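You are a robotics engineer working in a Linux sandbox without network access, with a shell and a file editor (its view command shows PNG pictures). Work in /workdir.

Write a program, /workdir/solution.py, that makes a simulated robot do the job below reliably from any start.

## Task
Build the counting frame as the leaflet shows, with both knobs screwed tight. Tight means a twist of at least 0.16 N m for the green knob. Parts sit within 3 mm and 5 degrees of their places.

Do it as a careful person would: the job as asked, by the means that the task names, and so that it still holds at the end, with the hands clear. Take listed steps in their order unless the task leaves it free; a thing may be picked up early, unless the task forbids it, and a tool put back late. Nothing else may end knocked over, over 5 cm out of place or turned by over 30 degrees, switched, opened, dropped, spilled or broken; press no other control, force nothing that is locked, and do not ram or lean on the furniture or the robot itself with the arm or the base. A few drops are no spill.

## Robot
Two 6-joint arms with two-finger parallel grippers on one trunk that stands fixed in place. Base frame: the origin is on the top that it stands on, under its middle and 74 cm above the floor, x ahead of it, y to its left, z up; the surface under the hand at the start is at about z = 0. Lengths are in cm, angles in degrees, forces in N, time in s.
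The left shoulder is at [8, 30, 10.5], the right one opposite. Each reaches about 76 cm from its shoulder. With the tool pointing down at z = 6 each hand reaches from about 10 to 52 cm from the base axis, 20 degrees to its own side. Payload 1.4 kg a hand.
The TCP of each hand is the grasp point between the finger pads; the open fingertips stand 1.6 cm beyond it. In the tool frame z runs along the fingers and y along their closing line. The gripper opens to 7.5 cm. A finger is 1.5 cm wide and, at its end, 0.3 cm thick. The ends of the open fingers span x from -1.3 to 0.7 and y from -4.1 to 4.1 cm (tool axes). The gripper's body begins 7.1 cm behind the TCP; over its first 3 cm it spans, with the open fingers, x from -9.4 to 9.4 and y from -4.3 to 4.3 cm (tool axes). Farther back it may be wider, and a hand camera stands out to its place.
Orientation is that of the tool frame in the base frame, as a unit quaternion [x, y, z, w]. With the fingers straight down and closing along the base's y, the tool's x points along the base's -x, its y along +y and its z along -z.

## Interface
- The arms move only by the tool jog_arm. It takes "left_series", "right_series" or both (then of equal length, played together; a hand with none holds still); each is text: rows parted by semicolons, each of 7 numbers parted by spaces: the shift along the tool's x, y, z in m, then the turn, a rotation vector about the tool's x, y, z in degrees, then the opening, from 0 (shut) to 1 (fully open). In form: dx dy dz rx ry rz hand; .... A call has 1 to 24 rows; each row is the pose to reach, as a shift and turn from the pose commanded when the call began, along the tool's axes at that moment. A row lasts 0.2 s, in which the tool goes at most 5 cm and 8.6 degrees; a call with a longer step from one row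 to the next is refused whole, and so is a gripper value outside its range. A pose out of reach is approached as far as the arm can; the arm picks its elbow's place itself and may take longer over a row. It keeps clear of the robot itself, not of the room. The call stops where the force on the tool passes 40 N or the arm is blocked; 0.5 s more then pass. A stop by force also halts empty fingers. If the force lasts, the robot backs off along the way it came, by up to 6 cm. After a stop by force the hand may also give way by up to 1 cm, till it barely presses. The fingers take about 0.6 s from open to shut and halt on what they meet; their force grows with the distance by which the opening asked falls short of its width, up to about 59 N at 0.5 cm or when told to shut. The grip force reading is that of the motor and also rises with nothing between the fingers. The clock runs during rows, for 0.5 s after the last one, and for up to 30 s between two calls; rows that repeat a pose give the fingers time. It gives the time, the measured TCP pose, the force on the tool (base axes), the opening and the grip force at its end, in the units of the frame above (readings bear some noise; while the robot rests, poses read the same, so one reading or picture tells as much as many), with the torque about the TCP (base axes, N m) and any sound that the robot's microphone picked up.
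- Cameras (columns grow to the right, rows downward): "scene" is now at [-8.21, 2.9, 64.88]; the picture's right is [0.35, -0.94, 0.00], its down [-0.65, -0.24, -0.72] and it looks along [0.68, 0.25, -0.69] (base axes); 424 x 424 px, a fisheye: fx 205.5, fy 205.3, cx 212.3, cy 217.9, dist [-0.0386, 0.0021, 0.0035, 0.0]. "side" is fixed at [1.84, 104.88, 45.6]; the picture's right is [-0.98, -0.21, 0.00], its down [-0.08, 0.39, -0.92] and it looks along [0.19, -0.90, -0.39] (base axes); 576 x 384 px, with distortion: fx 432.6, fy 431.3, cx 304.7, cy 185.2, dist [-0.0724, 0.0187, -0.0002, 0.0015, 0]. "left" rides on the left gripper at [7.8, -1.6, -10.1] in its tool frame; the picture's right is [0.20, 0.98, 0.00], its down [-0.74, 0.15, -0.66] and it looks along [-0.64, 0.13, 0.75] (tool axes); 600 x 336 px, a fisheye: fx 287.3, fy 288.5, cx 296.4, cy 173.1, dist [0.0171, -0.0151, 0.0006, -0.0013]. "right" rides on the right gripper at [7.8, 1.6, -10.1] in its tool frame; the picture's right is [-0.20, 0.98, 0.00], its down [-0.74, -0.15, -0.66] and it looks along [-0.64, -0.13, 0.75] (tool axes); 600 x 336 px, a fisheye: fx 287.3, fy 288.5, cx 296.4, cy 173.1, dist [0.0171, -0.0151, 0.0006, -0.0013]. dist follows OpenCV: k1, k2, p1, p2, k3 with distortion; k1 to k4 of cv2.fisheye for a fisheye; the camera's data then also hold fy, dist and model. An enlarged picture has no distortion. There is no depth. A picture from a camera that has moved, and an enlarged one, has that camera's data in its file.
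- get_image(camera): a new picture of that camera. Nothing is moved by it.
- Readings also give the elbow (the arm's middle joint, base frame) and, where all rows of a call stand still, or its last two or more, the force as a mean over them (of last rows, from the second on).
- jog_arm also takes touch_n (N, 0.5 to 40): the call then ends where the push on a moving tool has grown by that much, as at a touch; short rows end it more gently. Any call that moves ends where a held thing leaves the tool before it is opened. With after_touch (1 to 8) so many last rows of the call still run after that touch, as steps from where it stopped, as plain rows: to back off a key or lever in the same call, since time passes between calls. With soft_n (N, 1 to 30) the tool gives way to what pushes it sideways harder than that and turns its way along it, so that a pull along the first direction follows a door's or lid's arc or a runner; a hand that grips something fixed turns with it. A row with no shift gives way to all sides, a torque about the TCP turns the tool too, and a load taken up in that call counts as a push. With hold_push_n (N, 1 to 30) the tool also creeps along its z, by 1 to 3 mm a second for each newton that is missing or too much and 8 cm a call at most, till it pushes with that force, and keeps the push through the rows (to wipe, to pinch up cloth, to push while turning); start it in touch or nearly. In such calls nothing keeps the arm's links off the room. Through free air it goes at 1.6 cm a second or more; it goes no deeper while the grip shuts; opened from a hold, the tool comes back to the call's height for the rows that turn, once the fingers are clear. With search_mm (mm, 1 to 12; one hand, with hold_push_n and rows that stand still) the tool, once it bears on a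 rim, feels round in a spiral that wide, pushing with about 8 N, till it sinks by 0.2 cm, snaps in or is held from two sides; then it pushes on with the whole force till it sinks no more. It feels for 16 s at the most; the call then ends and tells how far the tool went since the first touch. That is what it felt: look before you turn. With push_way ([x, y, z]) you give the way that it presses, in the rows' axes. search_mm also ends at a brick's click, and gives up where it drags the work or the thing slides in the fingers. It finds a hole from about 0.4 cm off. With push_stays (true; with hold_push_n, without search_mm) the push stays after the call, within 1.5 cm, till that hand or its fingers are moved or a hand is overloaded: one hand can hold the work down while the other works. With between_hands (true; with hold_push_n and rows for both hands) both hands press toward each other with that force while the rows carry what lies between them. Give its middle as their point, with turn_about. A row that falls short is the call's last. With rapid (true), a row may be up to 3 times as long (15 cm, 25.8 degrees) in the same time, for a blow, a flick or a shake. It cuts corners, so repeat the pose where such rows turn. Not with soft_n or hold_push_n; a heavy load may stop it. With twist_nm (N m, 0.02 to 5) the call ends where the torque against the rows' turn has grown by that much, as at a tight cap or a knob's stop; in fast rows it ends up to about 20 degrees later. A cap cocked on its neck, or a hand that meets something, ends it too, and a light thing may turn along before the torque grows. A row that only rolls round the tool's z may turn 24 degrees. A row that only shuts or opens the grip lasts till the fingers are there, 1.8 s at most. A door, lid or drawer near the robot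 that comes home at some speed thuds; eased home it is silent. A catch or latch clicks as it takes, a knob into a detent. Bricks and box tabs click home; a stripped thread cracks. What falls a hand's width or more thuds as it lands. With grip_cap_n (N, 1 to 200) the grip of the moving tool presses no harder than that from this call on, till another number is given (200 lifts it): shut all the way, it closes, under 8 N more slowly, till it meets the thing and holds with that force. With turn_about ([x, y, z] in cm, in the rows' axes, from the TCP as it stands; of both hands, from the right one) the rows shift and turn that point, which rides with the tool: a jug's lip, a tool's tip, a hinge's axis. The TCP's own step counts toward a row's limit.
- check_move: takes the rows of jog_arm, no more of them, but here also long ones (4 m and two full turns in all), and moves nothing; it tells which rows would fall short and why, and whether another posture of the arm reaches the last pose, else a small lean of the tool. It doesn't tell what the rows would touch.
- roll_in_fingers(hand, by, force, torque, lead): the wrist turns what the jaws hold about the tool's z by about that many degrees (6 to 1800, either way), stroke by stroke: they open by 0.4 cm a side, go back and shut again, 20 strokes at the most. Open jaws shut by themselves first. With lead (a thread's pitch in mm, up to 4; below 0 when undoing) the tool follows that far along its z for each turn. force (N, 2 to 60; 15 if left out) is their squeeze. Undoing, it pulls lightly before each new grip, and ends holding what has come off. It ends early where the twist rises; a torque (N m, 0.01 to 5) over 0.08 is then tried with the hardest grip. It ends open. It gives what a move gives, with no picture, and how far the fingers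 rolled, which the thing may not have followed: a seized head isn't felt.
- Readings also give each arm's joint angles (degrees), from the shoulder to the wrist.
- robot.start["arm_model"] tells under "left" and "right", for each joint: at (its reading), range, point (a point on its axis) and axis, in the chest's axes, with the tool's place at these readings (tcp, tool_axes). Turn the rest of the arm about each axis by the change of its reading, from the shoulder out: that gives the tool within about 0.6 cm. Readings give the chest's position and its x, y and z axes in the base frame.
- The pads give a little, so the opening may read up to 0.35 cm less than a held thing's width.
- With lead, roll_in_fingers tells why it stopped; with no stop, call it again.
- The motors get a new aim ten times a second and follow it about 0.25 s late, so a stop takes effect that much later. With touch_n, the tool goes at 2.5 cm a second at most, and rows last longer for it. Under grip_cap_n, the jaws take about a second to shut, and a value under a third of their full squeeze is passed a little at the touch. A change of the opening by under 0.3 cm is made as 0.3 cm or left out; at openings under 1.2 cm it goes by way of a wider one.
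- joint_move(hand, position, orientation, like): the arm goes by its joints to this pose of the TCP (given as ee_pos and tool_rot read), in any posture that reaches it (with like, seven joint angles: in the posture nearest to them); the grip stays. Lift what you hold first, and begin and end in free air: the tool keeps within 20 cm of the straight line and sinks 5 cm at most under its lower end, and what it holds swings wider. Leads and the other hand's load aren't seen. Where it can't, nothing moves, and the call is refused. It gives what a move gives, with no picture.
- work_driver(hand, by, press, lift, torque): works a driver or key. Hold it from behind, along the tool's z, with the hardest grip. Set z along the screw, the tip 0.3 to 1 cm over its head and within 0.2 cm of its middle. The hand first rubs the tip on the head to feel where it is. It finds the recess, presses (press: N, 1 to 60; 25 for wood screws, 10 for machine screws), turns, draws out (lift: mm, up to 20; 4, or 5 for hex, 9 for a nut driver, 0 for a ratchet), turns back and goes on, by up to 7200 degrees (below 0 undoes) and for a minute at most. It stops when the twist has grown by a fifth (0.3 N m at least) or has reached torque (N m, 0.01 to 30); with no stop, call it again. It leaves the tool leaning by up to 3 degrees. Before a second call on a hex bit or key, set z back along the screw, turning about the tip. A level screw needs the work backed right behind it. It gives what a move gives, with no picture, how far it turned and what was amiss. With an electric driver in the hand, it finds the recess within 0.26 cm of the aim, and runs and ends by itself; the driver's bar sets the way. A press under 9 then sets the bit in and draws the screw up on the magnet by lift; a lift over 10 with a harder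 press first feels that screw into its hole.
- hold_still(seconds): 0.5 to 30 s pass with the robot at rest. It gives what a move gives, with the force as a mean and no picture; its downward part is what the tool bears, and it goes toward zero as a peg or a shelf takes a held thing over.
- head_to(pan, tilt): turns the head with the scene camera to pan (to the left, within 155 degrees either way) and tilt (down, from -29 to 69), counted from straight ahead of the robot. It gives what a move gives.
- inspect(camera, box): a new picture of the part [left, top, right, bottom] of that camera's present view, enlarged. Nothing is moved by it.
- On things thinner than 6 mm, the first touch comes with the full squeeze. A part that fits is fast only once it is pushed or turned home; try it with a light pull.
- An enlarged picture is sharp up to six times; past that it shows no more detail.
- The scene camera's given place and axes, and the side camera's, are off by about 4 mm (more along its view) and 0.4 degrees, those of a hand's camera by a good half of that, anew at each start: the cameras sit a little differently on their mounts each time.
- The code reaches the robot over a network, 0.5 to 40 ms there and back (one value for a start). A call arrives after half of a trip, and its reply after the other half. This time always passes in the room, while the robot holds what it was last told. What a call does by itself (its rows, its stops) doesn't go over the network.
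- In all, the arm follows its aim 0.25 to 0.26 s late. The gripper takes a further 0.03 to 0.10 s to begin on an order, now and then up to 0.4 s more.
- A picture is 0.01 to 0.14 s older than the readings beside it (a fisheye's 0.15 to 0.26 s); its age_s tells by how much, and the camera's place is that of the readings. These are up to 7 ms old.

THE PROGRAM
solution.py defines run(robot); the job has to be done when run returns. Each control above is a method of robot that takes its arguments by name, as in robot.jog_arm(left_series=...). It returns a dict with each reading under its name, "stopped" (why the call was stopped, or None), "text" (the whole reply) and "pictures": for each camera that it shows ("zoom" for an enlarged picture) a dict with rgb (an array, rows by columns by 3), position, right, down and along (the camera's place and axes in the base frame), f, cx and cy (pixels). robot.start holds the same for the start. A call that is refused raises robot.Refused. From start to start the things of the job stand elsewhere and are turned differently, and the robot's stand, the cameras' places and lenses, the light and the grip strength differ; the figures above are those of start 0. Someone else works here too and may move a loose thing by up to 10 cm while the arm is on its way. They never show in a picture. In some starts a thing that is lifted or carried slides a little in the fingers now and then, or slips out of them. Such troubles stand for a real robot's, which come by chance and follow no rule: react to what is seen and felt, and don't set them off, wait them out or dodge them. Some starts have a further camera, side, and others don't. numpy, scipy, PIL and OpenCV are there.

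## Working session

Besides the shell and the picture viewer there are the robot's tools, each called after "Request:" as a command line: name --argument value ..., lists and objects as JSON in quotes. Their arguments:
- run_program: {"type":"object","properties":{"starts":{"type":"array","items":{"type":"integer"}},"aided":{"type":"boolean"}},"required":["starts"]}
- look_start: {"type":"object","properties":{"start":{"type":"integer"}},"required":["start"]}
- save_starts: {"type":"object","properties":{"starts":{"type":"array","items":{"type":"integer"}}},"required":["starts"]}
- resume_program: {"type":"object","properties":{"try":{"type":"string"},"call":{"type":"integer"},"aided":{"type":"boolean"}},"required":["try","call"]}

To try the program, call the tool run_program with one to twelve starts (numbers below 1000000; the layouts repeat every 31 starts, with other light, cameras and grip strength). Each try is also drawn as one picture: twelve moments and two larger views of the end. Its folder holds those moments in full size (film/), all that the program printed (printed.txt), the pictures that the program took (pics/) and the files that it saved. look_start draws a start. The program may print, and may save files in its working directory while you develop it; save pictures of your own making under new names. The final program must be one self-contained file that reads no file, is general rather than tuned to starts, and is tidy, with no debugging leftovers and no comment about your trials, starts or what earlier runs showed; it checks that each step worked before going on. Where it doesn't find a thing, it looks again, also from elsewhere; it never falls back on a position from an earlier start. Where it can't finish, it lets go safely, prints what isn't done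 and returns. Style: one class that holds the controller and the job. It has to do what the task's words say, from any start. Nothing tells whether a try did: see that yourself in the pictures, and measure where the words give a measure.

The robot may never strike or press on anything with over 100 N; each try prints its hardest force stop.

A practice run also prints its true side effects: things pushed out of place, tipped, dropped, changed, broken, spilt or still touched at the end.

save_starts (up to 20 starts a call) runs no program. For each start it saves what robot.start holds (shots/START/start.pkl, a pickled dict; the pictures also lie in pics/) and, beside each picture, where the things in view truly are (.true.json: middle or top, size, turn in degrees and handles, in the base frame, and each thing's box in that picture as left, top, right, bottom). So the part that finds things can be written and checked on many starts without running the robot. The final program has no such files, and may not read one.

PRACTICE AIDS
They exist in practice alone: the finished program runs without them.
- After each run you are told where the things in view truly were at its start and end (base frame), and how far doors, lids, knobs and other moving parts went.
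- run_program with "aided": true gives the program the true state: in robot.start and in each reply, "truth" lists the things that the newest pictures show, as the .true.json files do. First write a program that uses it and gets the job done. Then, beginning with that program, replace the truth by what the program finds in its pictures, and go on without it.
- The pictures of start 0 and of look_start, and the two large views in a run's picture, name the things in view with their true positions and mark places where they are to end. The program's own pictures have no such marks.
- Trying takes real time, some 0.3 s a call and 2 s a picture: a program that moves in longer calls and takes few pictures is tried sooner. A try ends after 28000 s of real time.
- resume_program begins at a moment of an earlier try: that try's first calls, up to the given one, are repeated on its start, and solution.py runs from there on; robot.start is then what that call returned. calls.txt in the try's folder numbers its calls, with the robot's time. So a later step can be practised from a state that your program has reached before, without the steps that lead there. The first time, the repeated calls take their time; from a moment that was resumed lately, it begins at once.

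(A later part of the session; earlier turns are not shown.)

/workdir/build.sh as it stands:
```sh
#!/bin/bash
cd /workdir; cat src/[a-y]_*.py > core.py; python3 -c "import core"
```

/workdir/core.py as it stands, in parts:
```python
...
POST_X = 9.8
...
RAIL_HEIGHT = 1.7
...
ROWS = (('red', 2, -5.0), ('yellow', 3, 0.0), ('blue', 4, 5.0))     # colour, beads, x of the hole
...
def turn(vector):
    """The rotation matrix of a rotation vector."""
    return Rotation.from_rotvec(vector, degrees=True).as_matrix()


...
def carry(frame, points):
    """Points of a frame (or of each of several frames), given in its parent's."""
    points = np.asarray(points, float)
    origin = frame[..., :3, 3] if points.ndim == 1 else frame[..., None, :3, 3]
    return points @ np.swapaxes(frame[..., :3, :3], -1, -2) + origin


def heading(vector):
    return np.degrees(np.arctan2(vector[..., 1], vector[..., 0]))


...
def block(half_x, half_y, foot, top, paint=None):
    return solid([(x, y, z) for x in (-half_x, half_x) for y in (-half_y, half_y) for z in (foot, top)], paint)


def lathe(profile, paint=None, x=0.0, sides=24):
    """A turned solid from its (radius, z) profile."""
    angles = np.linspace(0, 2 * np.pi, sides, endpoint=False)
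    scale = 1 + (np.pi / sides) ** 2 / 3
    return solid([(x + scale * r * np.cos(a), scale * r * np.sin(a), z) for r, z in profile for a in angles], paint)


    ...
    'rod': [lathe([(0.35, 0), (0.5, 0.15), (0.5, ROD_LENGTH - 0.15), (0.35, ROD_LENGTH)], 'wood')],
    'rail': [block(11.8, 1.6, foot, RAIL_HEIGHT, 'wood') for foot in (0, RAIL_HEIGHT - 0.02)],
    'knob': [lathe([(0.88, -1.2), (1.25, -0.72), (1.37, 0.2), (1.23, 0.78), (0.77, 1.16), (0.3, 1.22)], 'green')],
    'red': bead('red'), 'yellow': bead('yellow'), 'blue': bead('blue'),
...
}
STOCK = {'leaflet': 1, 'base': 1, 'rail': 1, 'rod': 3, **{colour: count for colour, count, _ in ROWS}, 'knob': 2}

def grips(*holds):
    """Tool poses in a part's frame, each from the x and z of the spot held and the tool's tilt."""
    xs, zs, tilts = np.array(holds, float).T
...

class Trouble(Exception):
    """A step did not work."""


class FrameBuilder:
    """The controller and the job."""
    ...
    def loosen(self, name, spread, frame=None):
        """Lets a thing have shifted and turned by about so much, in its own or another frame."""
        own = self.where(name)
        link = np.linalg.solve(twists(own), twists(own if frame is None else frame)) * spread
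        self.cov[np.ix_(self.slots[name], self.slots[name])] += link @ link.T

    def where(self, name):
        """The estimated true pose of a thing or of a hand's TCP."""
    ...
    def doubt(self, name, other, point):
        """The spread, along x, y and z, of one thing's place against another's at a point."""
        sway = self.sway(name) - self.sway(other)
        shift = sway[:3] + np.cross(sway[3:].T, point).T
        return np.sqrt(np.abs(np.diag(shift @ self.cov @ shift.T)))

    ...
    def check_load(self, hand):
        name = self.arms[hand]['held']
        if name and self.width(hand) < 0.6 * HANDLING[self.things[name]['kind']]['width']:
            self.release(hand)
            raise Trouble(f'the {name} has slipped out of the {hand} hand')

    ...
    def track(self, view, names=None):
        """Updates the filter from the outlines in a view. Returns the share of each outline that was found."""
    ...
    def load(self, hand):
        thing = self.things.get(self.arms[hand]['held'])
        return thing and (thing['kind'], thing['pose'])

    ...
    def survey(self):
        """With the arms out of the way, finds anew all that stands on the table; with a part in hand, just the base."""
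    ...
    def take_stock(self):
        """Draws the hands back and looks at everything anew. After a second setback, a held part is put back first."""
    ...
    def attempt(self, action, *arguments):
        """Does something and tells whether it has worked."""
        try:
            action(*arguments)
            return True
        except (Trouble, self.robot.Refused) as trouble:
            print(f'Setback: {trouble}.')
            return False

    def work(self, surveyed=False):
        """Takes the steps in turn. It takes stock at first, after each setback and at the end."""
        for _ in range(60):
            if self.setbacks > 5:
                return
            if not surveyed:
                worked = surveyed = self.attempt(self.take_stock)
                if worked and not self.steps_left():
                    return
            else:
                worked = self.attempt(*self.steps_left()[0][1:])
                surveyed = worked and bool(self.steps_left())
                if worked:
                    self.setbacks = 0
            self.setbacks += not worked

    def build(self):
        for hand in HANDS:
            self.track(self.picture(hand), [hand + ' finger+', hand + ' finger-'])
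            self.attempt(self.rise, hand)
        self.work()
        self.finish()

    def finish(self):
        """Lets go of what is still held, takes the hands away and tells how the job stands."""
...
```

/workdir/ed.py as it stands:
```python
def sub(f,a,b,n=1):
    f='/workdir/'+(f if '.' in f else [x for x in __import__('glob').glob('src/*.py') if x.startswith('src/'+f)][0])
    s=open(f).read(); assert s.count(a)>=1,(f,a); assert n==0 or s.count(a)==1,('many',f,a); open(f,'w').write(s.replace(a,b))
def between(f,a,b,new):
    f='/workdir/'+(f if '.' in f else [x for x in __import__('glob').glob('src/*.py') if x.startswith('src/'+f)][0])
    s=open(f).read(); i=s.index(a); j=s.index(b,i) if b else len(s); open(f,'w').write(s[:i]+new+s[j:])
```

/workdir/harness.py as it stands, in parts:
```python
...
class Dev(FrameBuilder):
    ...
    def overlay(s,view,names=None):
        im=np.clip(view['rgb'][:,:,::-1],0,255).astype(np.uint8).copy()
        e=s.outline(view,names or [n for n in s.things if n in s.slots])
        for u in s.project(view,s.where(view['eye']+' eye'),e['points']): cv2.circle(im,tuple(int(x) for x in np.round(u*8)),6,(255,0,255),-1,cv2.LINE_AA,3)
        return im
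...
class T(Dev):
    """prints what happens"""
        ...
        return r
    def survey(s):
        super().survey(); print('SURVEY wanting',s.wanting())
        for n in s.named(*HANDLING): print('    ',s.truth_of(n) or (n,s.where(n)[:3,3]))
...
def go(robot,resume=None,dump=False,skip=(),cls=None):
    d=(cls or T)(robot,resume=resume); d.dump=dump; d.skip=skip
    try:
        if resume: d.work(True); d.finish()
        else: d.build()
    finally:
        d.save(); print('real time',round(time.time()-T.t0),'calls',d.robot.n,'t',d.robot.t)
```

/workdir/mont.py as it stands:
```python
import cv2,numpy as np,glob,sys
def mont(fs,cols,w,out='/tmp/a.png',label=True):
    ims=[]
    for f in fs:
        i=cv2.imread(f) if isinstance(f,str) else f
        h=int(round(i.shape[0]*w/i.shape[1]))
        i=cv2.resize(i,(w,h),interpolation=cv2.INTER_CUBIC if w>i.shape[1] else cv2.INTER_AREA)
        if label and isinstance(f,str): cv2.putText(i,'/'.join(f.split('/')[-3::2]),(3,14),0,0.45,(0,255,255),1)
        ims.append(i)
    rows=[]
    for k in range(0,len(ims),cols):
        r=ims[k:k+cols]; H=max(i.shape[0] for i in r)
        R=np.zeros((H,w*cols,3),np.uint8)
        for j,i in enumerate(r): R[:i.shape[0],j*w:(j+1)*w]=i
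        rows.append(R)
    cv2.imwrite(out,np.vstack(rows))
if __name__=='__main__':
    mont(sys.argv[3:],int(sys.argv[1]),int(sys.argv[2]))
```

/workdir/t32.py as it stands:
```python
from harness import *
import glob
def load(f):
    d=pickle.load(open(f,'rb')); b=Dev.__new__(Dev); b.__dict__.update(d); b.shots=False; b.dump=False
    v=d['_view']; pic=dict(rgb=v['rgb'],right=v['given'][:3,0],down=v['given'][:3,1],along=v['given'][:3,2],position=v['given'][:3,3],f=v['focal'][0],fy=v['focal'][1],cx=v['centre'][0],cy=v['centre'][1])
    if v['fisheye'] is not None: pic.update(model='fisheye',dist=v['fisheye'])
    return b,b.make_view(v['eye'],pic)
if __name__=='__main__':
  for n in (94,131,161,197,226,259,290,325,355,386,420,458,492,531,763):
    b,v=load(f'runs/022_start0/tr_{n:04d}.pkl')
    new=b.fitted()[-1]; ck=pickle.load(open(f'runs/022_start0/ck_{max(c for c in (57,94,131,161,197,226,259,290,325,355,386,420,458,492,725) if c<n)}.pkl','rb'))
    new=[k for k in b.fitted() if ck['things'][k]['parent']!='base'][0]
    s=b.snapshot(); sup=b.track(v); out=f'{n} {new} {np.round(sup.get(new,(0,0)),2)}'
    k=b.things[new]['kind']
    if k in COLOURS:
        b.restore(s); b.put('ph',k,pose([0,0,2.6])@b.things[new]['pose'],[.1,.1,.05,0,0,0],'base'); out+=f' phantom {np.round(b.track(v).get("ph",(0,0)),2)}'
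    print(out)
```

```bash
cd /workdir; cp core.py core_d.py; cat > /tmp/e.py <<'E'
from ed import *
sub('a',"""    'rail': [block(11.8, 1.6, foot, RAIL_HEIGHT, 'wood') for foot in (0, RAIL_HEIGHT - 0.02)],""",
"""    'rail': [block(11.8, 1.6, foot, RAIL_HEIGHT, 'wood') for foot in (0, RAIL_HEIGHT - 0.02)]
    + [lathe([(0.36, RAIL_HEIGHT - 0.12), (0.36, RAIL_HEIGHT - 0.1)], 'hole', x) for x in (-POST_X, POST_X)],""")
E
PYTHONPATH=. python3 /tmp/e.py; ./build.sh
cat > t38.py <<'E'
"""rail in hand: error of the rail against the base, after a single loosened track"""
import sys,glob,pickle,importlib,numpy as np,cv2
from t34 import load
np.set_printoptions(precision=2,suppress=True,linewidth=170)
def truth_at(log,n):
    tr=None
    for k,name,a,r in log:
        if k>n: break
        if r.get('truth'): tr=r['truth']
    return tr
if __name__=='__main__':
  Cs=[importlib.import_module(c) for c in sys.argv[1].split(',')]
  for run in sys.argv[2:]:
    log=pickle.load(open(f'runs/{run}/log.pkl','rb')); cnt=0
    for f in sorted(glob.glob(f'runs/{run}/tr_*.pkl')):
        d=pickle.load(open(f,'rb'))
        if 'rail' not in d['things'] or d['things']['rail']['parent'] not in('left','right') or d['_view']['eye']=='scene': continue
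        tr=truth_at(log,d['_n']); t={k:[x for x in tr if k in x['name']] for k in('rail','base')}
        if not t['rail'] or t['rail'][0]['centre'][2]<19: continue
        cnt+=1
        if cnt>9: break
        out=f'{f} {d["_view"]["eye"]} f{d["_view"]["focal"][0]:.0f}'
        for C in Cs:
            b,v=load(C,f); b.loosen('rail',[.4,.1,.2,1,2,1]); sup=b.track(v)
            e=C.carry(b.where('rail'),[0,0,.85])-t['rail'][0]['centre']
            if t['base']: e=e-(C.carry(b.where('base'),[0,0,9.3])-t['base'][0]['centre'])
            out+=f' | {b.where("rail")[:3,:3].T@e} {np.round(sup.get("rail"),2)} sd {np.sqrt(np.diag(b.cov)[b.slots["rail"]][0]):.2f}'
        print(out)
E
python3 t38.py core_d,core 030_start28 030_start6 029_start1 029_start4 029_start17 028_start10 028_start3
```

```text
runs/030_start28/tr_0476.pkl right f287 | [ 0.17  0.11 -0.2 ] [  0.66 176.  ] sd 0.08 | [ 0.29  0.1  -0.17] [  0.62 195.  ] sd 0.08
runs/030_start28/tr_0483.pkl right f287 | [ 0.22  0.11 -0.2 ] [  0.69 172.  ] sd 0.08 | [ 0.3   0.12 -0.19] [  0.64 193.  ] sd 0.07
runs/030_start28/tr_0484.pkl right f383 | [-0.37  0.    0.09] [  0.59 282.  ] sd 0.07 | [ 0.34 -0.01  0.11] [  0.62 260.  ] sd 0.07
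runs/030_start28/tr_0488.pkl right f287 | [ 0.38  0.04 -0.04] [  0.69 176.  ] sd 0.09 | [ 0.47  0.04 -0.04] [  0.64 193.  ] sd 0.07
runs/030_start28/tr_0495.pkl right f287 | [ 0.47  0.06 -0.13] [  0.68 174.  ] sd 0.09 | [ 0.61  0.04 -0.13] [  0.66 194.  ] sd 0.07
runs/030_start28/tr_0496.pkl right f410 | [0.28 0.05 0.08] [  0.75 237.  ] sd 0.29 | [0.47 0.04 0.09] [  0.66 271.  ] sd 0.07
runs/030_start28/tr_0500.pkl right f287 | [0.24 0.04 0.09] [  0.66 178.  ] sd 0.09 | [0.43 0.03 0.1 ] [  0.64 192.  ] sd 0.08
runs/030_start28/tr_0501.pkl right f407 | [-0.26 -0.    0.11] [  0.61 283.  ] sd 0.07 | [ 0.45 -0.02  0.15] [  0.63 270.  ] sd 0.07
runs/030_start28/tr_0505.pkl right f287 | [ 0.28  0.12 -0.09] [  0.67 176.  ] sd 0.08 | [ 0.39  0.12 -0.09] [  0.63 192.  ] sd 0.07
runs/030_start6/tr_0403.pkl left f287 | [-0.65 -0.06  0.01] [  0.53 148.  ] sd 0.30 | [-0.65 -0.06  0.01] [  0.53 148.  ] sd 0.30
runs/030_start6/tr_0408.pkl left f287 | [-0.19 -0.04 -0.08] [  0.59 141.  ] sd 0.26 | [-0.19 -0.04 -0.08] [  0.59 141.  ] sd 0.26
runs/030_start6/tr_0409.pkl left f455 | [-0.24 -0.02 -0.06] [  0.58 252.  ] sd 0.19 | [-0.24 -0.02 -0.06] [  0.58 252.  ] sd 0.19
runs/029_start1/tr_0440.pkl right f287 | [-0.21 -0.01 -0.1 ] [  0.41 153.  ] sd 0.40 | [-0.21 -0.01 -0.1 ] [  0.41 153.  ] sd 0.40
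runs/029_start1/tr_0447.pkl right f287 | [-0.12 -0.09 -0.1 ] [  0.4 153. ] sd 0.39 | [-0.12 -0.09 -0.1 ] [  0.4 153. ] sd 0.39
runs/029_start1/tr_0448.pkl right f537 | [-0.22 -0.11 -0.12] [  0.45 311.  ] sd 0.37 | [-0.22 -0.11 -0.12] [  0.45 311.  ] sd 0.37
runs/029_start1/tr_0452.pkl right f287 | [-0.12 -0.01 -0.05] [  0.4 156. ] sd 0.39 | [-0.12 -0.01 -0.05] [  0.4 156. ] sd 0.39
runs/029_start1/tr_0453.pkl right f546 | [-0.24 -0.03 -0.08] [  0.45 316.  ] sd 0.37 | [-0.24 -0.03 -0.08] [  0.45 316.  ] sd 0.37
runs/029_start4/tr_0425.pkl right f287 | [ 0.39  0.05 -0.01] [  0.41 127.  ] sd 0.10 | [ 0.39  0.05 -0.01] [  0.41 127.  ] sd 0.10
runs/029_start4/tr_0431.pkl right f287 | [ 0.26  0.03 -0.23] [  0.39 127.  ] sd 0.10 | [ 0.26  0.03 -0.23] [  0.39 127.  ] sd 0.10
runs/029_start4/tr_0432.pkl right f674 | [ 0.3  -0.07 -0.26] [  0.43 293.  ] sd 0.09 | [ 0.3  -0.07 -0.26] [  0.43 293.  ] sd 0.09
runs/029_start4/tr_0438.pkl right f287 | [ 0.11  0.04 -0.13] [  0.39 127.  ] sd 0.10 | [ 0.11  0.04 -0.13] [  0.39 127.  ] sd 0.10
runs/029_start4/tr_0439.pkl right f703 | [ 0.19 -0.06 -0.16] [  0.42 307.  ] sd 0.09 | [ 0.19 -0.06 -0.16] [  0.42 307.  ] sd 0.09
runs/029_start17/tr_0452.pkl right f287 | [ 0.18 -0.01 -0.06] [  0.63 149.  ] sd 0.30 | [ 0.18 -0.01 -0.06] [  0.63 149.  ] sd 0.30
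runs/029_start17/tr_0459.pkl right f287 | [ 0.1   0.04 -0.06] [  0.63 153.  ] sd 0.27 | [ 0.1   0.04 -0.06] [  0.63 153.  ] sd 0.27
runs/029_start17/tr_0460.pkl right f369 | [ 0.08  0.04 -0.02] [  0.67 218.  ] sd 0.22 | [ 0.08  0.04 -0.02] [  0.67 218.  ] sd 0.22
runs/029_start17/tr_0463.pkl right f287 | [ 0.11 -0.03  0.02] [  0.64 151.  ] sd 0.26 | [ 0.11 -0.03  0.02] [  0.64 151.  ] sd 0.26
runs/029_start17/tr_0464.pkl right f363 | [ 0.09 -0.02  0.05] [  0.69 212.  ] sd 0.22 | [ 0.09 -0.02  0.05] [  0.69 212.  ] sd 0.22
runs/028_start10/tr_0446.pkl right f287 | [-0.02  0.1  -0.02] [  0.73 150.  ] sd 0.31 | [-0.02  0.1  -0.02] [  0.73 150.  ] sd 0.31
runs/028_start10/tr_0453.pkl right f287 | [-0.03  0.01 -0.  ] [  0.73 149.  ] sd 0.31 | [-0.03  0.01 -0.  ] [  0.73 149.  ] sd 0.31
runs/028_start10/tr_0454.pkl right f568 | [0.14 0.01 0.01] [  0.85 315.  ] sd 0.23 | [0.14 0.01 0.01] [  0.85 315.  ] sd 0.23
runs/028_start10/tr_0457.pkl right f287 | [-0.03  0.06 -0.07] [  0.72 151.  ] sd 0.30 | [-0.03  0.06 -0.07] [  0.72 151.  ] sd 0.30
runs/028_start10/tr_0458.pkl right f571 | [ 0.17  0.07 -0.07] [  0.85 316.  ] sd 0.23 | [ 0.17  0.07 -0.07] [  0.85 316.  ] sd 0.23
runs/028_start3/tr_0386.pkl right f287 | [ 0.58  0.03 -0.  ] [  0.54 158.  ] sd 0.29 | [ 0.58  0.03 -0.  ] [  0.54 158.  ] sd 0.29
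runs/028_start3/tr_0392.pkl right f287 | [0.55 0.03 0.03] [  0.55 159.  ] sd 0.28 | [0.55 0.03 0.03] [  0.55 159.  ] sd 0.28
runs/028_start3/tr_0393.pkl right f566 | [ 0.51  0.02 -0.02] [  0.58 326.  ] sd 0.20 | [ 0.51  0.02 -0.02] [  0.58 326.  ] sd 0.20
runs/028_start3/tr_0396.pkl right f287 | [ 0.58 -0.02 -0.  ] [  0.55 160.  ] sd 0.28 | [ 0.58 -0.02 -0.  ] [  0.55 160.  ] sd 0.28
runs/028_start3/tr_0397.pkl right f566 | [ 0.5  -0.02 -0.03] [  0.59 327.  ] sd 0.20 | [ 0.5  -0.02 -0.03] [  0.59 327.  ] sd 0.20
```

```bash
cd /workdir; cat > t39.py <<'E'
from t32 import *
from t38 import truth_at
run=sys.argv[1]; log=pickle.load(open(f'runs/{run}/log.pkl','rb'))
for ns in sys.argv[2:]:
    b=None
    for n in map(int,ns.split(',')):
        c,v=load(f'runs/{run}/tr_{n:04d}.pkl')
        if b is None: b=c; b.loosen('rail',[.3,.05,.1,.5,1,.5])
        else:
            b.head=c.head
            for h in HANDS: b.arms[h]['angles']=c.arms[h]['angles']
        sup=b.track(v); tr=truth_at(log,n); t={k:[x for x in tr if k in x['name']] for k in('rail','base')}
        e=carry(b.where('rail'),[0,0,.85])-t['rail'][0]['centre']
        if t['base']: e=e-(carry(b.where('base'),[0,0,9.3])-t['base'][0]['centre'])
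        print(n,v['eye'],b.where('rail')[:3,:3].T@e,np.round(sup.get('rail'),2),'doubt',b.doubt('rail','base',b.where('rail')[:3,3]),'yaw',round(heading(b.where('rail')[:3,0])-heading(b.where('base')[:3,0]),1),t['rail'][0]['yaw'],t['base'] and t['base'][0]['yaw'])
        cv2.imwrite(f'/tmp/o_{n}.png',b.overlay(v))
E
python3 t39.py 030_start28 476,477,483,484,485,488,489,495,496,497 674,675,681,682,683,685,686,687;  python3 mont.py 2 800 /tmp/o_484.png /tmp/o_485.png /tmp/o_686.png /tmp/o_687.png
```

```text
476 right [ 0.29  0.1  -0.17] [  0.62 195.  ] doubt [0.26 0.26 0.26] yaw -179.8 22.0 22.0
477 scene [-0.1   0.01 -0.05] [ 0.48 77.  ] doubt [0.09 0.04 0.2 ] yaw -180.5 22.0 22.0
483 right [-0.25  0.13  0.09] [  0.65 194.  ] doubt [0.09 0.04 0.2 ] yaw -180.3 22.0 22.0
484 right [-0.21  0.07  0.07] [  0.6 260. ] doubt [0.06 0.04 0.09] yaw -180.1 22.0 22.0
485 scene [-0.21  0.04 -0.05] [ 0.32 72.  ] doubt [0.06 0.03 0.09] yaw -180.0 22.0 22.0
488 right [-0.07  0.03 -0.02] [  0.61 194.  ] doubt [0.05 0.03 0.1 ] yaw -180.0 22.0 22.0
489 scene [-0.05  0.03 -0.02] [ 0.44 73.  ] doubt [0.05 0.03 0.09] yaw -180.0 22.0 22.0
495 right [-0.05  0.03 -0.05] [  0.63 194.  ] doubt [0.05 0.03 0.09] yaw -180.0 22.0 22.0
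496 right [-0.07  0.04 -0.05] [  0.62 271.  ] doubt [0.05 0.03 0.09] yaw -180.1 22.0 22.0
497 scene [-0.06  0.03 -0.04] [ 0.38 74.  ] doubt [0.05 0.03 0.08] yaw -180.1 22.0 22.0
674 right [-0.49  0.05  0.1 ] [  0.63 153.  ] doubt [0.27 0.11 0.11] yaw -0.4 22.0 22.0
675 scene [ 0.11 -0.02  0.09] [ 0.46 76.  ] doubt [0.06 0.04 0.1 ] yaw -0.5 22.0 22.0
681 right [ 0.3  -0.07  0.16] [  0.62 166.  ] doubt [0.05 0.04 0.09] yaw -0.2 23.0 22.0
682 right [ 0.31 -0.05  0.08] [  0.62 341.  ] doubt [0.05 0.03 0.08] yaw -0.1 23.0 22.0
683 scene [ 0.3  -0.04  0.06] [ 0.32 69.  ] doubt [0.05 0.03 0.08] yaw -0.1 23.0 22.0
685 right [ 0.29 -0.05  0.01] [  0.57 168.  ] doubt [0.05 0.03 0.08] yaw -0.1 22.0 22.0
686 right [ 0.3  -0.05  0.01] [  0.62 348.  ] doubt [0.05 0.03 0.08] yaw -0.1 22.0 22.0
687 scene [ 0.29 -0.04 -0.  ] [ 0.32 71.  ] doubt [0.04 0.03 0.07] yaw -0.1 22.0 22.0
```

View /tmp/a.png

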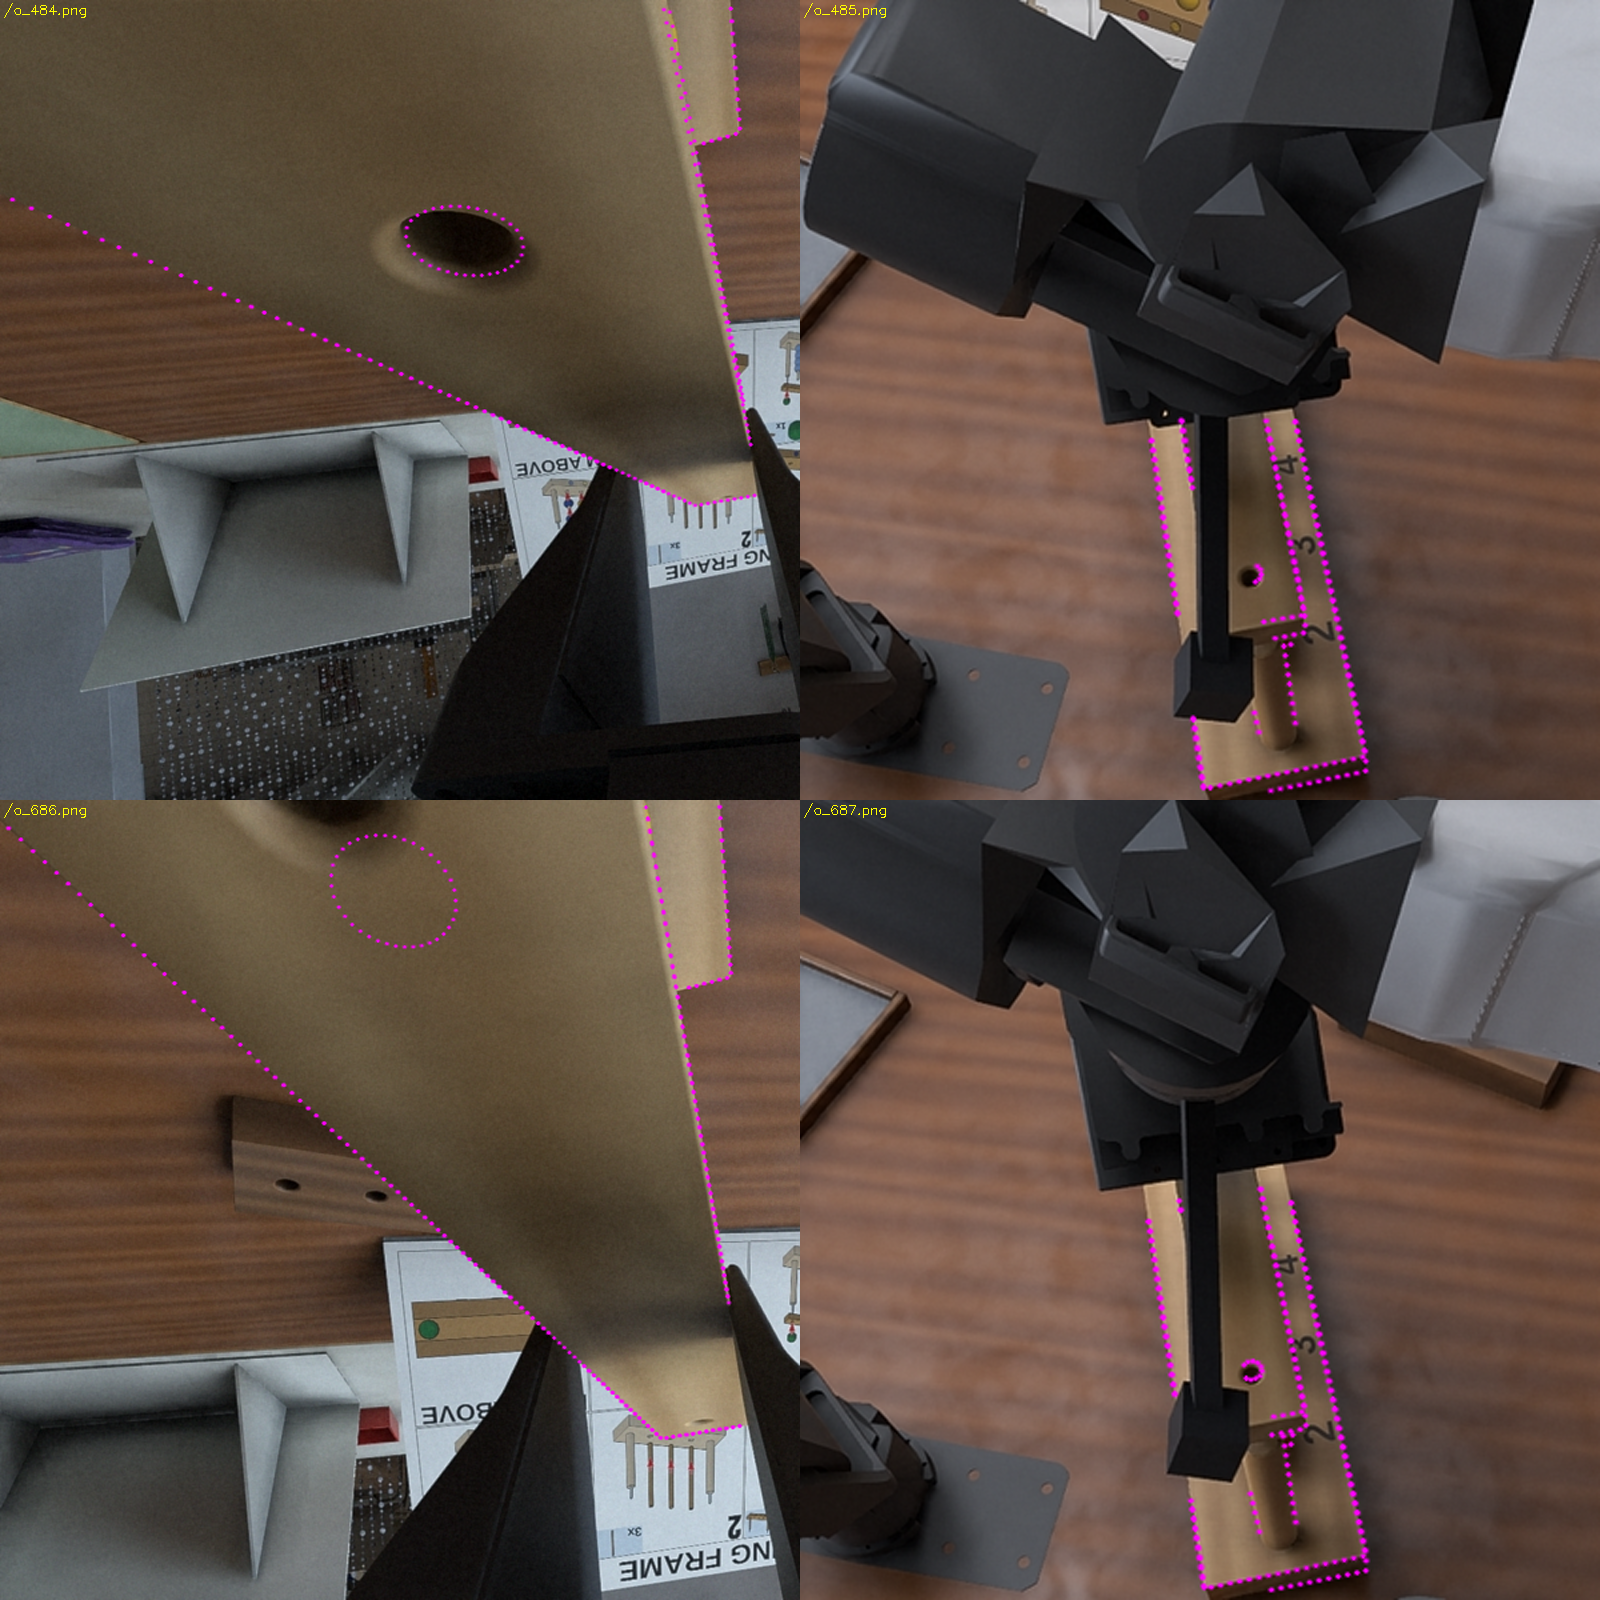

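```bash
cd /workdir; cat > /tmp/e.py <<'E'
from ed import *
import glob,re
sub('a','''class Trouble(Exception):
    """A step did not work."""


''','')
for f in glob.glob('src/*.py'):
    s=open(f).read(); open(f,'w').write(s.replace('raise Trouble(','raise RuntimeError('))
sub('h',"except (Trouble, self.robot.Refused) as trouble:","except (RuntimeError, self.robot.Refused) as trouble:")
sub('h','''    def work(self, surveyed=False):
        """Takes the steps in turn. It takes stock at first, after each setback and at the end."""
''','''    def work(self):
        """Takes the steps in turn. It takes stock at first, after each setback and at the end."""
        surveyed = False
''')
sub('a',"""STOCK = {'leaflet': 1, 'base': 1, 'rail': 1, 'rod': 3, **{colour: count for colour, count, _ in ROWS}, 'knob': 2}

""","""STOCK = {'leaflet': 1, 'base': 1, 'rail': 1, 'rod': 3, **{colour: count for colour, count, _ in ROWS}, 'knob': 2}


""")
s=open('harness.py').read()
s=s.replace("if resume: d.work(True); d.finish()","if resume: d.resumed=True; d.work(); d.finish()")
s=s.replace("    def survey(s):\n        super().survey()","    def take_stock(s):\n        if not s.__dict__.pop('resumed',False): super().take_stock()\n    def survey(s):\n        super().survey()")
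open('harness.py','w').write(s)
E
PYTHONPATH=. python3 /tmp/e.py; cat build.sh; tail -5 src/a_head.py; ./build.sh; grep -n Trouble core.py
cat > final.sh <<'E'
#!/bin/sh
cd /workdir; ./build.sh; cp core.py solution.py
printf '\n\ndef run(robot):\n    FrameBuilder(robot).build()\n' >> solution.py
python3 -c "import solution"; wc -l solution.py
E
chmod +x final.sh; ./final.sh; tail -12 solution.py
```

```text
#!/bin/bash
cd /workdir; cat src/[a-y]_*.py > core.py; python3 -c "import core"
    **{colour: dict(width=3.05, opening=4.8, play=[0.1, 0.1, 0.05, 0, 0, 0], spins=range(0, 360, 15),
                    grips=grips(*[(0, 0, tilt) for tilt in BALL_TILTS])) for colour in COLOURS},
}


1799 solution.py
        """Lets go of what is still held, takes the hands away and tells how the job stands."""
        for hand, arm in self.arms.items():
            self.attempt(self.withdraw, hand)
            if arm['held']:
                self.attempt(self.put_back, hand)
            self.attempt(self.park, hand)
        left = [description for description, *_ in self.steps_left()]
        print('Not done: ' + ', '.join(left) + '.' if left else 'The counting frame is built.')


def run(robot):
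    FrameBuilder(robot).build()
```

Request:
run_program --starts '[9,12]'

```text
start 9: the program ran to its end; ended at 1273 s after 854 calls; force stops 0; side effects: none; picture: runs/031_start9/film.png
truly, at the start (base frame, cm): counting frame base middle [21.9, -2.6, 9.3], turned 138.0 degrees; wooden rod middle [35.3, -27.9, 8.5], turned -88.0 degrees; wooden rod middle [35.9, -32.3, 8.5], turned -84.0 degrees; wooden rod middle [35.3, -36.9, 8.5], turned -88.0 degrees; red wooden bead middle [27.5, 26.7, 1.8], turned -109.0 degrees; red wooden bead middle [19.4, 22.8, 1.8], turned -109.0 degrees; yellow wooden bead middle [23.5, 34.9, 1.8], turned -109.0 degrees; yellow wooden bead middle [31.5, 18.6, 1.8], turned -109.0 degrees; yellow wooden bead middle [29.6, 32.8, 1.8], turned -109.0 degrees; blue wooden bead middle [21.4, 28.8, 1.8], turned -109.0 degrees; blue wooden bead middle [25.4, 20.7, 1.8], turned -109.0 degrees; blue wooden bead middle [35.6, 30.7, 1.8], turned -109.0 degrees; blue wooden bead middle [33.5, 24.7, 1.8], turned -109.0 degrees; top rail middle [41.8, -8.6, 0.9], turned 102.0 degrees; green knob middle [26.2, -26.0, 1.2], turned 131.0 degrees; green knob middle [26.0, -31.8, 1.2], turned -166.0 degrees
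truly, at the end (base frame, cm): counting frame base middle [21.7, -3.2, 9.3], turned 138.0 degrees; wooden rod middle [25.4, -6.6, 8.7], turned -54.0 degrees; wooden rod middle [17.9, 0.1, 8.7], turned -22.0 degrees; wooden rod middle [21.7, -3.2, 8.7], turned -28.0 degrees; red wooden bead middle [25.4, -6.5, 6.7], turned 176.0 degrees; red wooden bead middle [25.4, -6.6, 4.1], turned -139.0 degrees; yellow wooden bead middle [21.6, -3.3, 9.3], turned 146.0 degrees; yellow wooden bead middle [21.6, -3.2, 6.7], turned -154.0 degrees; yellow wooden bead middle [21.7, -3.3, 4.1], turned 176.0 degrees; blue wooden bead middle [18.0, 0.1, 11.9], turned 159.0 degrees; blue wooden bead middle [18.0, 0.1, 4.1], turned -168.0 degrees; blue wooden bead middle [18.0, 0.2, 9.3], turned -167.0 degrees; blue wooden bead middle [18.0, 0.1, 6.7], turned -169.0 degrees; top rail middle [21.6, -3.2, 16.7], turned 138.0 degrees; green knob middle [29.0, -9.8, 18.7], turned -165.0 degrees; green knob middle [14.4, 3.3, 18.7], turned -31.0 degrees
Setback: the base is not seen clearly.
Setback: the base is not seen clearly.
Setback: the base is not seen clearly.
Setback: the base is not seen clearly.
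Setback: the base is not seen clearly.
Setback: the base is not seen clearly.
The counting frame is built.

start 12: the program ran to its end; ended at 1443 s after 819 calls; force stops 1, the hardest at 40 N; side effects: none; picture: runs/031_start12/film.png
truly, at the start (base frame, cm): counting frame base middle [20.5, 13.1, 9.3], turned -43.0 degrees; wooden rod middle [25.0, -14.0, 8.5], turned -61.0 degrees; wooden rod middle [27.2, -17.9, 8.5], turned -61.0 degrees; wooden rod middle [29.4, -21.8, 8.5], turned -61.0 degrees; red wooden bead middle [26.4, 41.0, 1.8], turned -83.0 degrees; red wooden bead middle [20.8, 33.9, 1.8], turned -83.0 degrees; yellow wooden bead middle [19.3, 46.6, 1.8], turned -83.0 degrees; yellow wooden bead middle [33.5, 35.4, 1.8], turned -83.0 degrees; yellow wooden bead middle [25.6, 47.3, 1.8], turned -83.0 degrees; blue wooden bead middle [20.0, 40.2, 1.8], turned -83.0 degrees; blue wooden bead middle [27.1, 34.6, 1.8], turned -83.0 degrees; blue wooden bead middle [32.0, 48.1, 1.8], turned -83.0 degrees; blue wooden bead middle [32.7, 41.7, 1.8], turned -83.0 degrees; top rail middle [40.3, 15.0, 0.9], turned -82.0 degrees; green knob middle [18.4, -2.6, 1.2], turned -173.0 degrees; green knob middle [17.5, -13.2, 1.2], turned 173.0 degrees
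truly, at the end (base frame, cm): counting frame base middle [18.9, 12.1, 9.3], turned -47.0 degrees; wooden rod middle [18.9, 12.1, 8.7], turned -19.0 degrees; wooden rod middle [22.3, 8.5, 8.7], turned -57.0 degrees; wooden rod middle [15.5, 15.8, 8.7], turned -13.0 degrees; red wooden bead middle [15.5, 15.8, 4.1], turned -176.0 degrees; red wooden bead middle [15.4, 15.7, 6.7], turned -85.0 degrees; yellow wooden bead middle [18.9, 12.1, 9.3], turned 157.0 degrees; yellow wooden bead middle [18.9, 12.1, 4.1], turned -148.0 degrees; yellow wooden bead middle [18.9, 12.2, 6.7], turned -157.0 degrees; blue wooden bead middle [22.3, 8.5, 11.9], turned 165.0 degrees; blue wooden bead middle [22.3, 8.5, 4.1], turned -154.0 degrees; blue wooden bead middle [22.3, 8.5, 9.3], turned -154.0 degrees; blue wooden bead middle [22.3, 8.5, 6.7], turned -154.0 degrees; top rail middle [18.9, 12.1, 16.7], turned -47.0 degrees; green knob middle [12.1, 19.2, 19.0], turned 120.0 degrees; green knob middle [25.6, 5.0, 19.3], turned 153.0 degrees
Setback: the right hand has not got hold of the knob 1.
Setback: the right hand has not got hold of the knob 1.
Setback: the right hand has not got hold of the knob 1.
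Setback: the right hand has not got hold of the knob 1.
Setback: the right hand has not got hold of the knob 1.
Setback: the right hand has not got hold of the knob 1.
Not done: tightening a knob, tightening a knob.
```

```bash
cd /workdir; ls runs/031_start12; ls runs/031_start12/pics | tail -5; grep -n -i "stop" runs/031_start12/calls.txt | head; head -c 600 runs/031_start12/calls.txt; echo; sed -n '560,700p' runs/031_start12/calls.txt | cut -c1-150
```

```text
calls.txt
film
film.png
pics
printed.txt
solution.py
856_zoom.png
867_right.json
867_right.png
868_zoom.json
868_zoom.png
1 0.1 s get_image
2 1.9 s jog_arm
3 3.5 s jog_arm
4 3.5 s get_image
5 5.1 s jog_arm
6 6.6 s jog_arm
7 8.2 s jog_arm
8 13.5 s jog_arm
9 14.5 s jog_arm
10 19.8 s jog_arm
11 22.5 s jog_arm
12 23.7 s head_to
13 24.7 s hold_still
14 24.8 s get_image
15 24.8 s get_image
16 24.8 s inspect
17 24.9 s inspect
18 24.9 s inspect
19 24.9 s inspect
20 25.0 s inspect
21 25.0 s inspect
22 27.1 s inspect
23 40.1 s jog_arm
24 42.6 s jog_arm
25 42.6 s get_image
26 44.6 s jog_arm
27 44.7 s get_image
28 46.9 s jog_arm
29 46.9 s get_image
30 48.1 s jog_arm
31 50.0 s jog_arm
32 50.0 s get_image
33 56.4 s jog_arm
34 
560 927.9 s jog_arm
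561 933.3 s jog_arm
562 936.4 s jog_arm
563 936.4 s get_image
564 937.0 s inspect
565 939.4 s jog_arm
566 939.4 s get_image
567 941.5 s jog_arm
568 944.6 s jog_arm
569 947.8 s jog_arm
570 950.9 s jog_arm
571 954.0 s jog_arm
572 956.0 s jog_arm
573 956.0 s get_image
574 956.4 s inspect
575 960.2 s jog_arm
576 963.4 s jog_arm
577 966.5 s jog_arm
578 969.8 s jog_arm
579 970.8 s jog_arm
580 971.7 s jog_arm
581 973.2 s jog_arm
582 978.6 s jog_arm
583 983.9 s jog_arm
584 986.9 s jog_arm
585 986.9 s get_image
586 986.9 s inspect
587 986.9 s inspect
588 987.0 s inspect
589 987.0 s inspect
590 987.0 s inspect
591 987.0 s inspect
592 988.5 s inspect
593 995.8 s jog_arm
594 1001.2 s jog_arm
595 1004.4 s jog_arm
596 1004.4 s get_image
597 1005.0 s inspect
598 1007.6 s jog_arm
599 1007.6 s get_image
600 1009.7 s jog_arm
601 1012.8 s jog_arm
602 1016.0 s jog_arm
603 1019.1 s jog_arm
604 1022.2 s jog_arm
605 1024.2 s jog_arm
606 1024.2 s get_image
607 1024.7 s inspect
608 1028.7 s jog_arm
609 1031.8 s jog_arm
610 1034.9 s jog_arm
611 1038.0 s jog_arm
612 1038.9 s jog_arm
613 1041.1 s jog_arm
614 1042.0 s jog_arm
615 1043.1 s jog_arm
616 1045.9 s jog_arm
617 1045.9 s get_image
618 1046.4 s inspect
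619 1048.4 s jog_arm
620 1050.5 s jog_arm
621 1051.7 s jog_arm
622 1052.6 s jog_arm
623 1055.2 s jog_arm
624 1055.2 s get_image
625 1055.6 s inspect
626 1059.6 s jog_arm
627 1062.7 s jog_arm
628 1065.9 s jog_arm
629 1069.0 s jog_arm
630 1069.9 s jog_arm
631 1071.2 s jog_arm
632 1072.8 s jog_arm
633 1078.2 s jog_arm
634 1083.5 s jog_arm
635 1086.4 s jog_arm
636 1086.5 s get_image
637 1086.5 s inspect
638 1086.5 s inspect
639 1086.5 s inspect
640 1086.6 s inspect
641 1086.6 s inspect
642 1086.6 s inspect
643 1087.9 s inspect
644 1095.4 s jog_arm
645 1100.8 s jog_arm
646 1103.9 s jog_arm
647 1103.9 s get_image
648 1104.3 s inspect
649 1106.6 s jog_arm
650 1106.6 s get_image
651 1108.6 s jog_arm
652 1111.7 s jog_arm
653 1114.8 s jog_arm
654 1118.0 s jog_arm
655 1121.2 s jog_arm
656 1122.1 s jog_arm
657 1124.0 s jog_arm
658 1124.1 s get_image
659 1124.4 s inspect
660 1126.4 s jog_arm
661 1128.5 s jog_arm
662 1129.6 s jog_arm
663 1130.6 s jog_arm
664 1133.1 s jog_arm
665 1133.1 s get_image
666 1133.5 s inspect
667 1137.2 s jog_arm
668 1140.3 s jog_arm
669 1143.5 s jog_arm
670 1146.6 s jog_arm
671 1148.0 s jog_arm
672 1148.9 s jog_arm
673 1150.5 s jog_arm
674 1155.9 s jog_arm
675 1161.3 s jog_arm
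676 1164.2 s jog_arm
677 1164.2 s get_image
678 1164.2 s inspect
679 1164.2 s inspect
680 1164.3 s inspect
681 1164.3 s inspect
682 1164.3 s inspect
683 1164.3 s inspect
684 1165.7 s inspect
685 1172.4 s jog_arm
686 1177.7 s jog_arm
687 1180.8 s jog_arm
688 1180.9 s get_image
689 1181.4 s inspect
690 1183.8 s jog_arm
691 1183.8 s get_image
692 1185.8 s jog_arm
693 1188.9 s jog_arm
694 1192.1 s jog_arm
695 1195.2 s jog_arm
696 1198.3 s jog_arm
697 1199.2 s jog_arm
698 1201.2 s jog_arm
699 1201.2 s get_image
700 1201.6 s inspect
```

View /workdir/runs/031_start12/film.png

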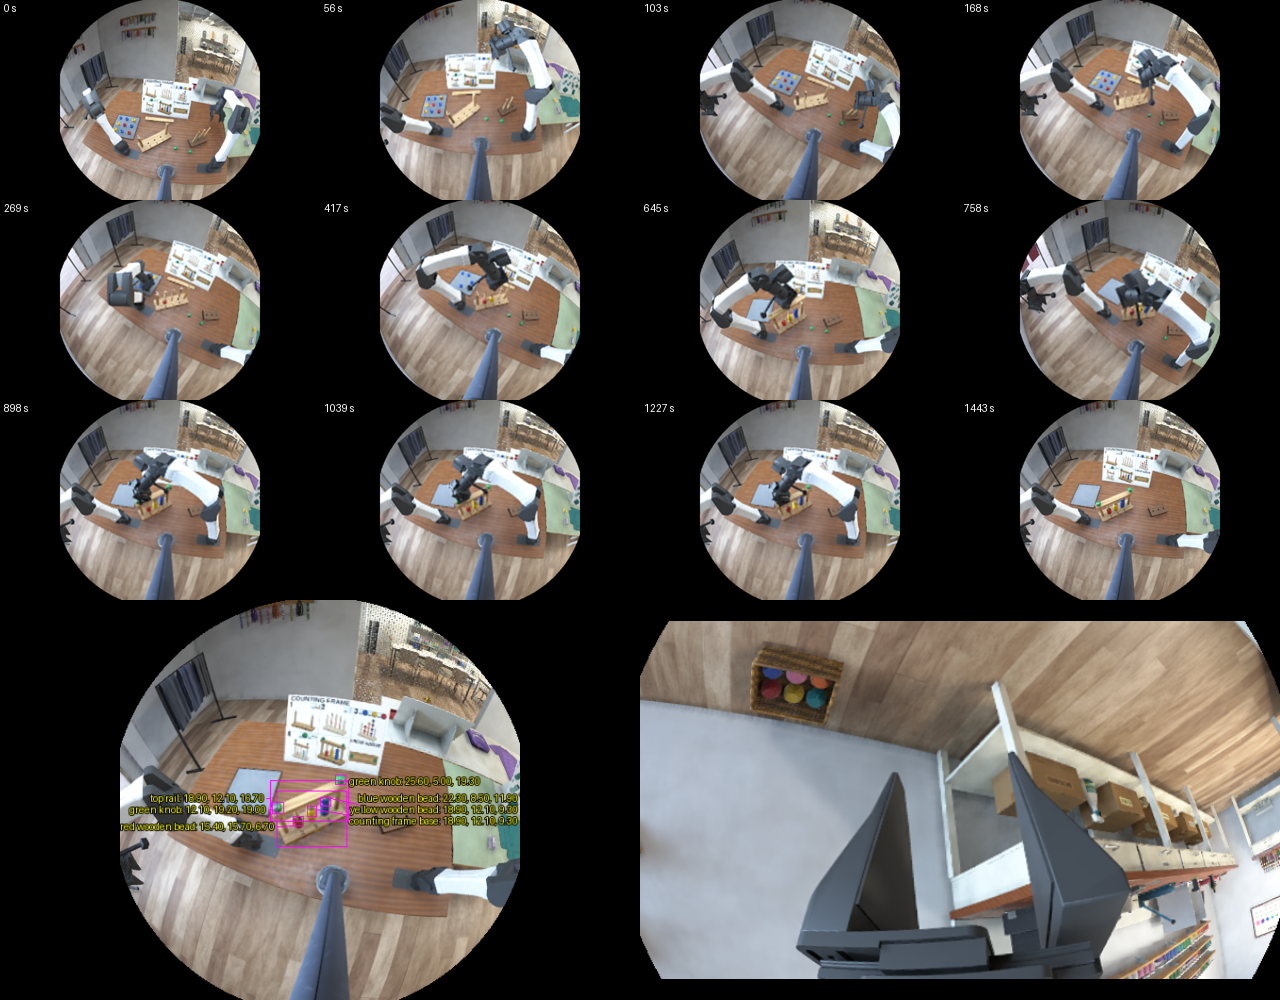

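```bash
cd /workdir; ls runs/031_start12/pics | grep png | sed -n '1,2000p' | tr '\n' ' ' | tail -c 2300; echo; cat runs/031_start12/pics/868_zoom.json; sed -n '500,560p' runs/031_start12/calls.txt | tr '\n' ';'
```

```text
ng 357_left.png 360_left.png 361_zoom.png 363_left.png 365_left.png 368_left.png 371_left.png 374_left.png 377_left.png 378_zoom.png 379_zoom.png 381_left.png 382_zoom.png 383_zoom.png 386_left.png 390_left.png 392_left.png 394_left.png 398_left.png 401_left.png 404_left.png 408_left.png 409_zoom.png 410_zoom.png 413_left.png 416_left.png 419_left.png 421_left.png 423_left.png 426_left.png 429_left.png 433_left.png 434_zoom.png 435_zoom.png 438_left.png 441_left.png 443_left.png 445_left.png 448_left.png 451_left.png 453_left.png 460_left.png 461_zoom.png 462_zoom.png 465_left.png 468_left.png 474_right.png 476_right.png 478_right.png 481_right.png 483_right.png 484_zoom.png 490_right.png 491_zoom.png 495_scene.png 496_zoom.png 500_right.png 501_zoom.png 502_zoom.png 507_right.png 508_zoom.png 509_zoom.png 512_right.png 513_zoom.png 514_zoom.png 517_right.png 523_right.png 530_left.png 532_left.png 537_left.png 540_left.png 542_left.png 545_scene.png 546_zoom.png 552_left.png 553_zoom.png 554_zoom.png 557_left.png 562_left.png 569_right.png 570_zoom.png 572_right.png 573_zoom.png 577_right.png 578_zoom.png 584_right.png 585_zoom.png 591_right.png 603_scene.png 604_zoom.png 605_zoom.png 606_zoom.png 607_zoom.png 608_zoom.png 609_zoom.png 610_zoom.png 614_right.png 615_zoom.png 617_right.png 624_right.png 625_zoom.png 637_scene.png 638_zoom.png 639_zoom.png 640_zoom.png 641_zoom.png 642_zoom.png 643_zoom.png 644_zoom.png 648_right.png 649_zoom.png 651_right.png 658_right.png 659_zoom.png 670_right.png 671_zoom.png 677_right.png 678_zoom.png 689_scene.png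 690_zoom.png 691_zoom.png 692_zoom.png 693_zoom.png 694_zoom.png 695_zoom.png 696_zoom.png 700_right.png 701_zoom.png 703_right.png 711_right.png 712_zoom.png 718_right.png 719_zoom.png 731_scene.png 732_zoom.png 733_zoom.png 734_zoom.png 735_zoom.png 736_zoom.png 737_zoom.png 738_zoom.png 742_right.png 743_zoom.png 745_right.png 753_right.png 754_zoom.png 764_right.png 765_zoom.png 776_right.png 777_zoom.png 787_right.png 788_zoom.png 798_right.png 799_zoom.png 810_right.png 811_zoom.png 822_scene.png 823_zoom.png 824_zoom.png 825_zoom.png 826_zoom.png 827_zoom.png 828_zoom.png 829_zoom.png 833_right.png 834_zoom.png 836_right.png 844_right.png 845_zoom.png 855_right.png 856_zoom.png 867_right.png 868_zoom.png 
{"position": [-9.4, 1.79, 62.86], "right": [0.2611, -0.9653, 0.0], "down": [-0.8278, -0.2239, -0.5143], "along": [0.4965, 0.1343, -0.8576], "f": 868.2, "cx": 262.0, "cy": 171.8, "age_s": 0.173}500 818.1 s jog_arm;501 821.2 s jog_arm;502 824.4 s jog_arm;503 824.4 s get_image;504 824.6 s inspect;505 824.9 s inspect;506 826.4 s jog_arm;507 830.1 s jog_arm;508 830.1 s get_image;509 831.8 s jog_arm;510 832.7 s jog_arm;511 835.0 s jog_arm;512 836.7 s jog_arm;513 836.8 s get_image;514 842.8 s jog_arm;515 847.5 s jog_arm;516 852.9 s jog_arm;517 858.2 s jog_arm;518 861.1 s jog_arm;519 861.2 s get_image;520 861.7 s inspect;521 864.1 s jog_arm;522 864.1 s get_image;523 864.7 s inspect;524 866.8 s jog_arm;525 867.7 s jog_arm;526 869.7 s jog_arm;527 869.7 s get_image;528 870.1 s inspect;529 871.9 s jog_arm;530 874.0 s jog_arm;531 875.2 s jog_arm;532 876.1 s jog_arm;533 878.9 s jog_arm;534 878.9 s get_image;535 879.3 s inspect;536 881.0 s jog_arm;537 883.1 s jog_arm;538 884.1 s jog_arm;539 885.0 s jog_arm;540 886.2 s jog_arm;541 886.2 s get_image;542 892.1 s jog_arm;543 895.3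 s jog_arm;544 898.4 s jog_arm;545 901.6 s jog_arm;546 903.1 s jog_arm;547 904.0 s jog_arm;548 905.5 s jog_arm;549 910.9 s jog_arm;550 916.3 s jog_arm;551 919.2 s jog_arm;552 919.2 s get_image;553 919.2 s inspect;554 919.3 s inspect;555 919.3 s inspect;556 919.3 s inspect;557 919.4 s inspect;558 919.4 s inspect;559 920.5 s inspect;560 927.9 s jog_arm;
```

```bash
cd /workdir/runs/031_start12/pics; python3 ../../../mont.py 3 600 569_right.png 572_right.png 577_right.png 584_right.png 591_right.png 624_right.png 658_right.png 585_zoom.png 625_zoom.png
```

```text
(no output)
```

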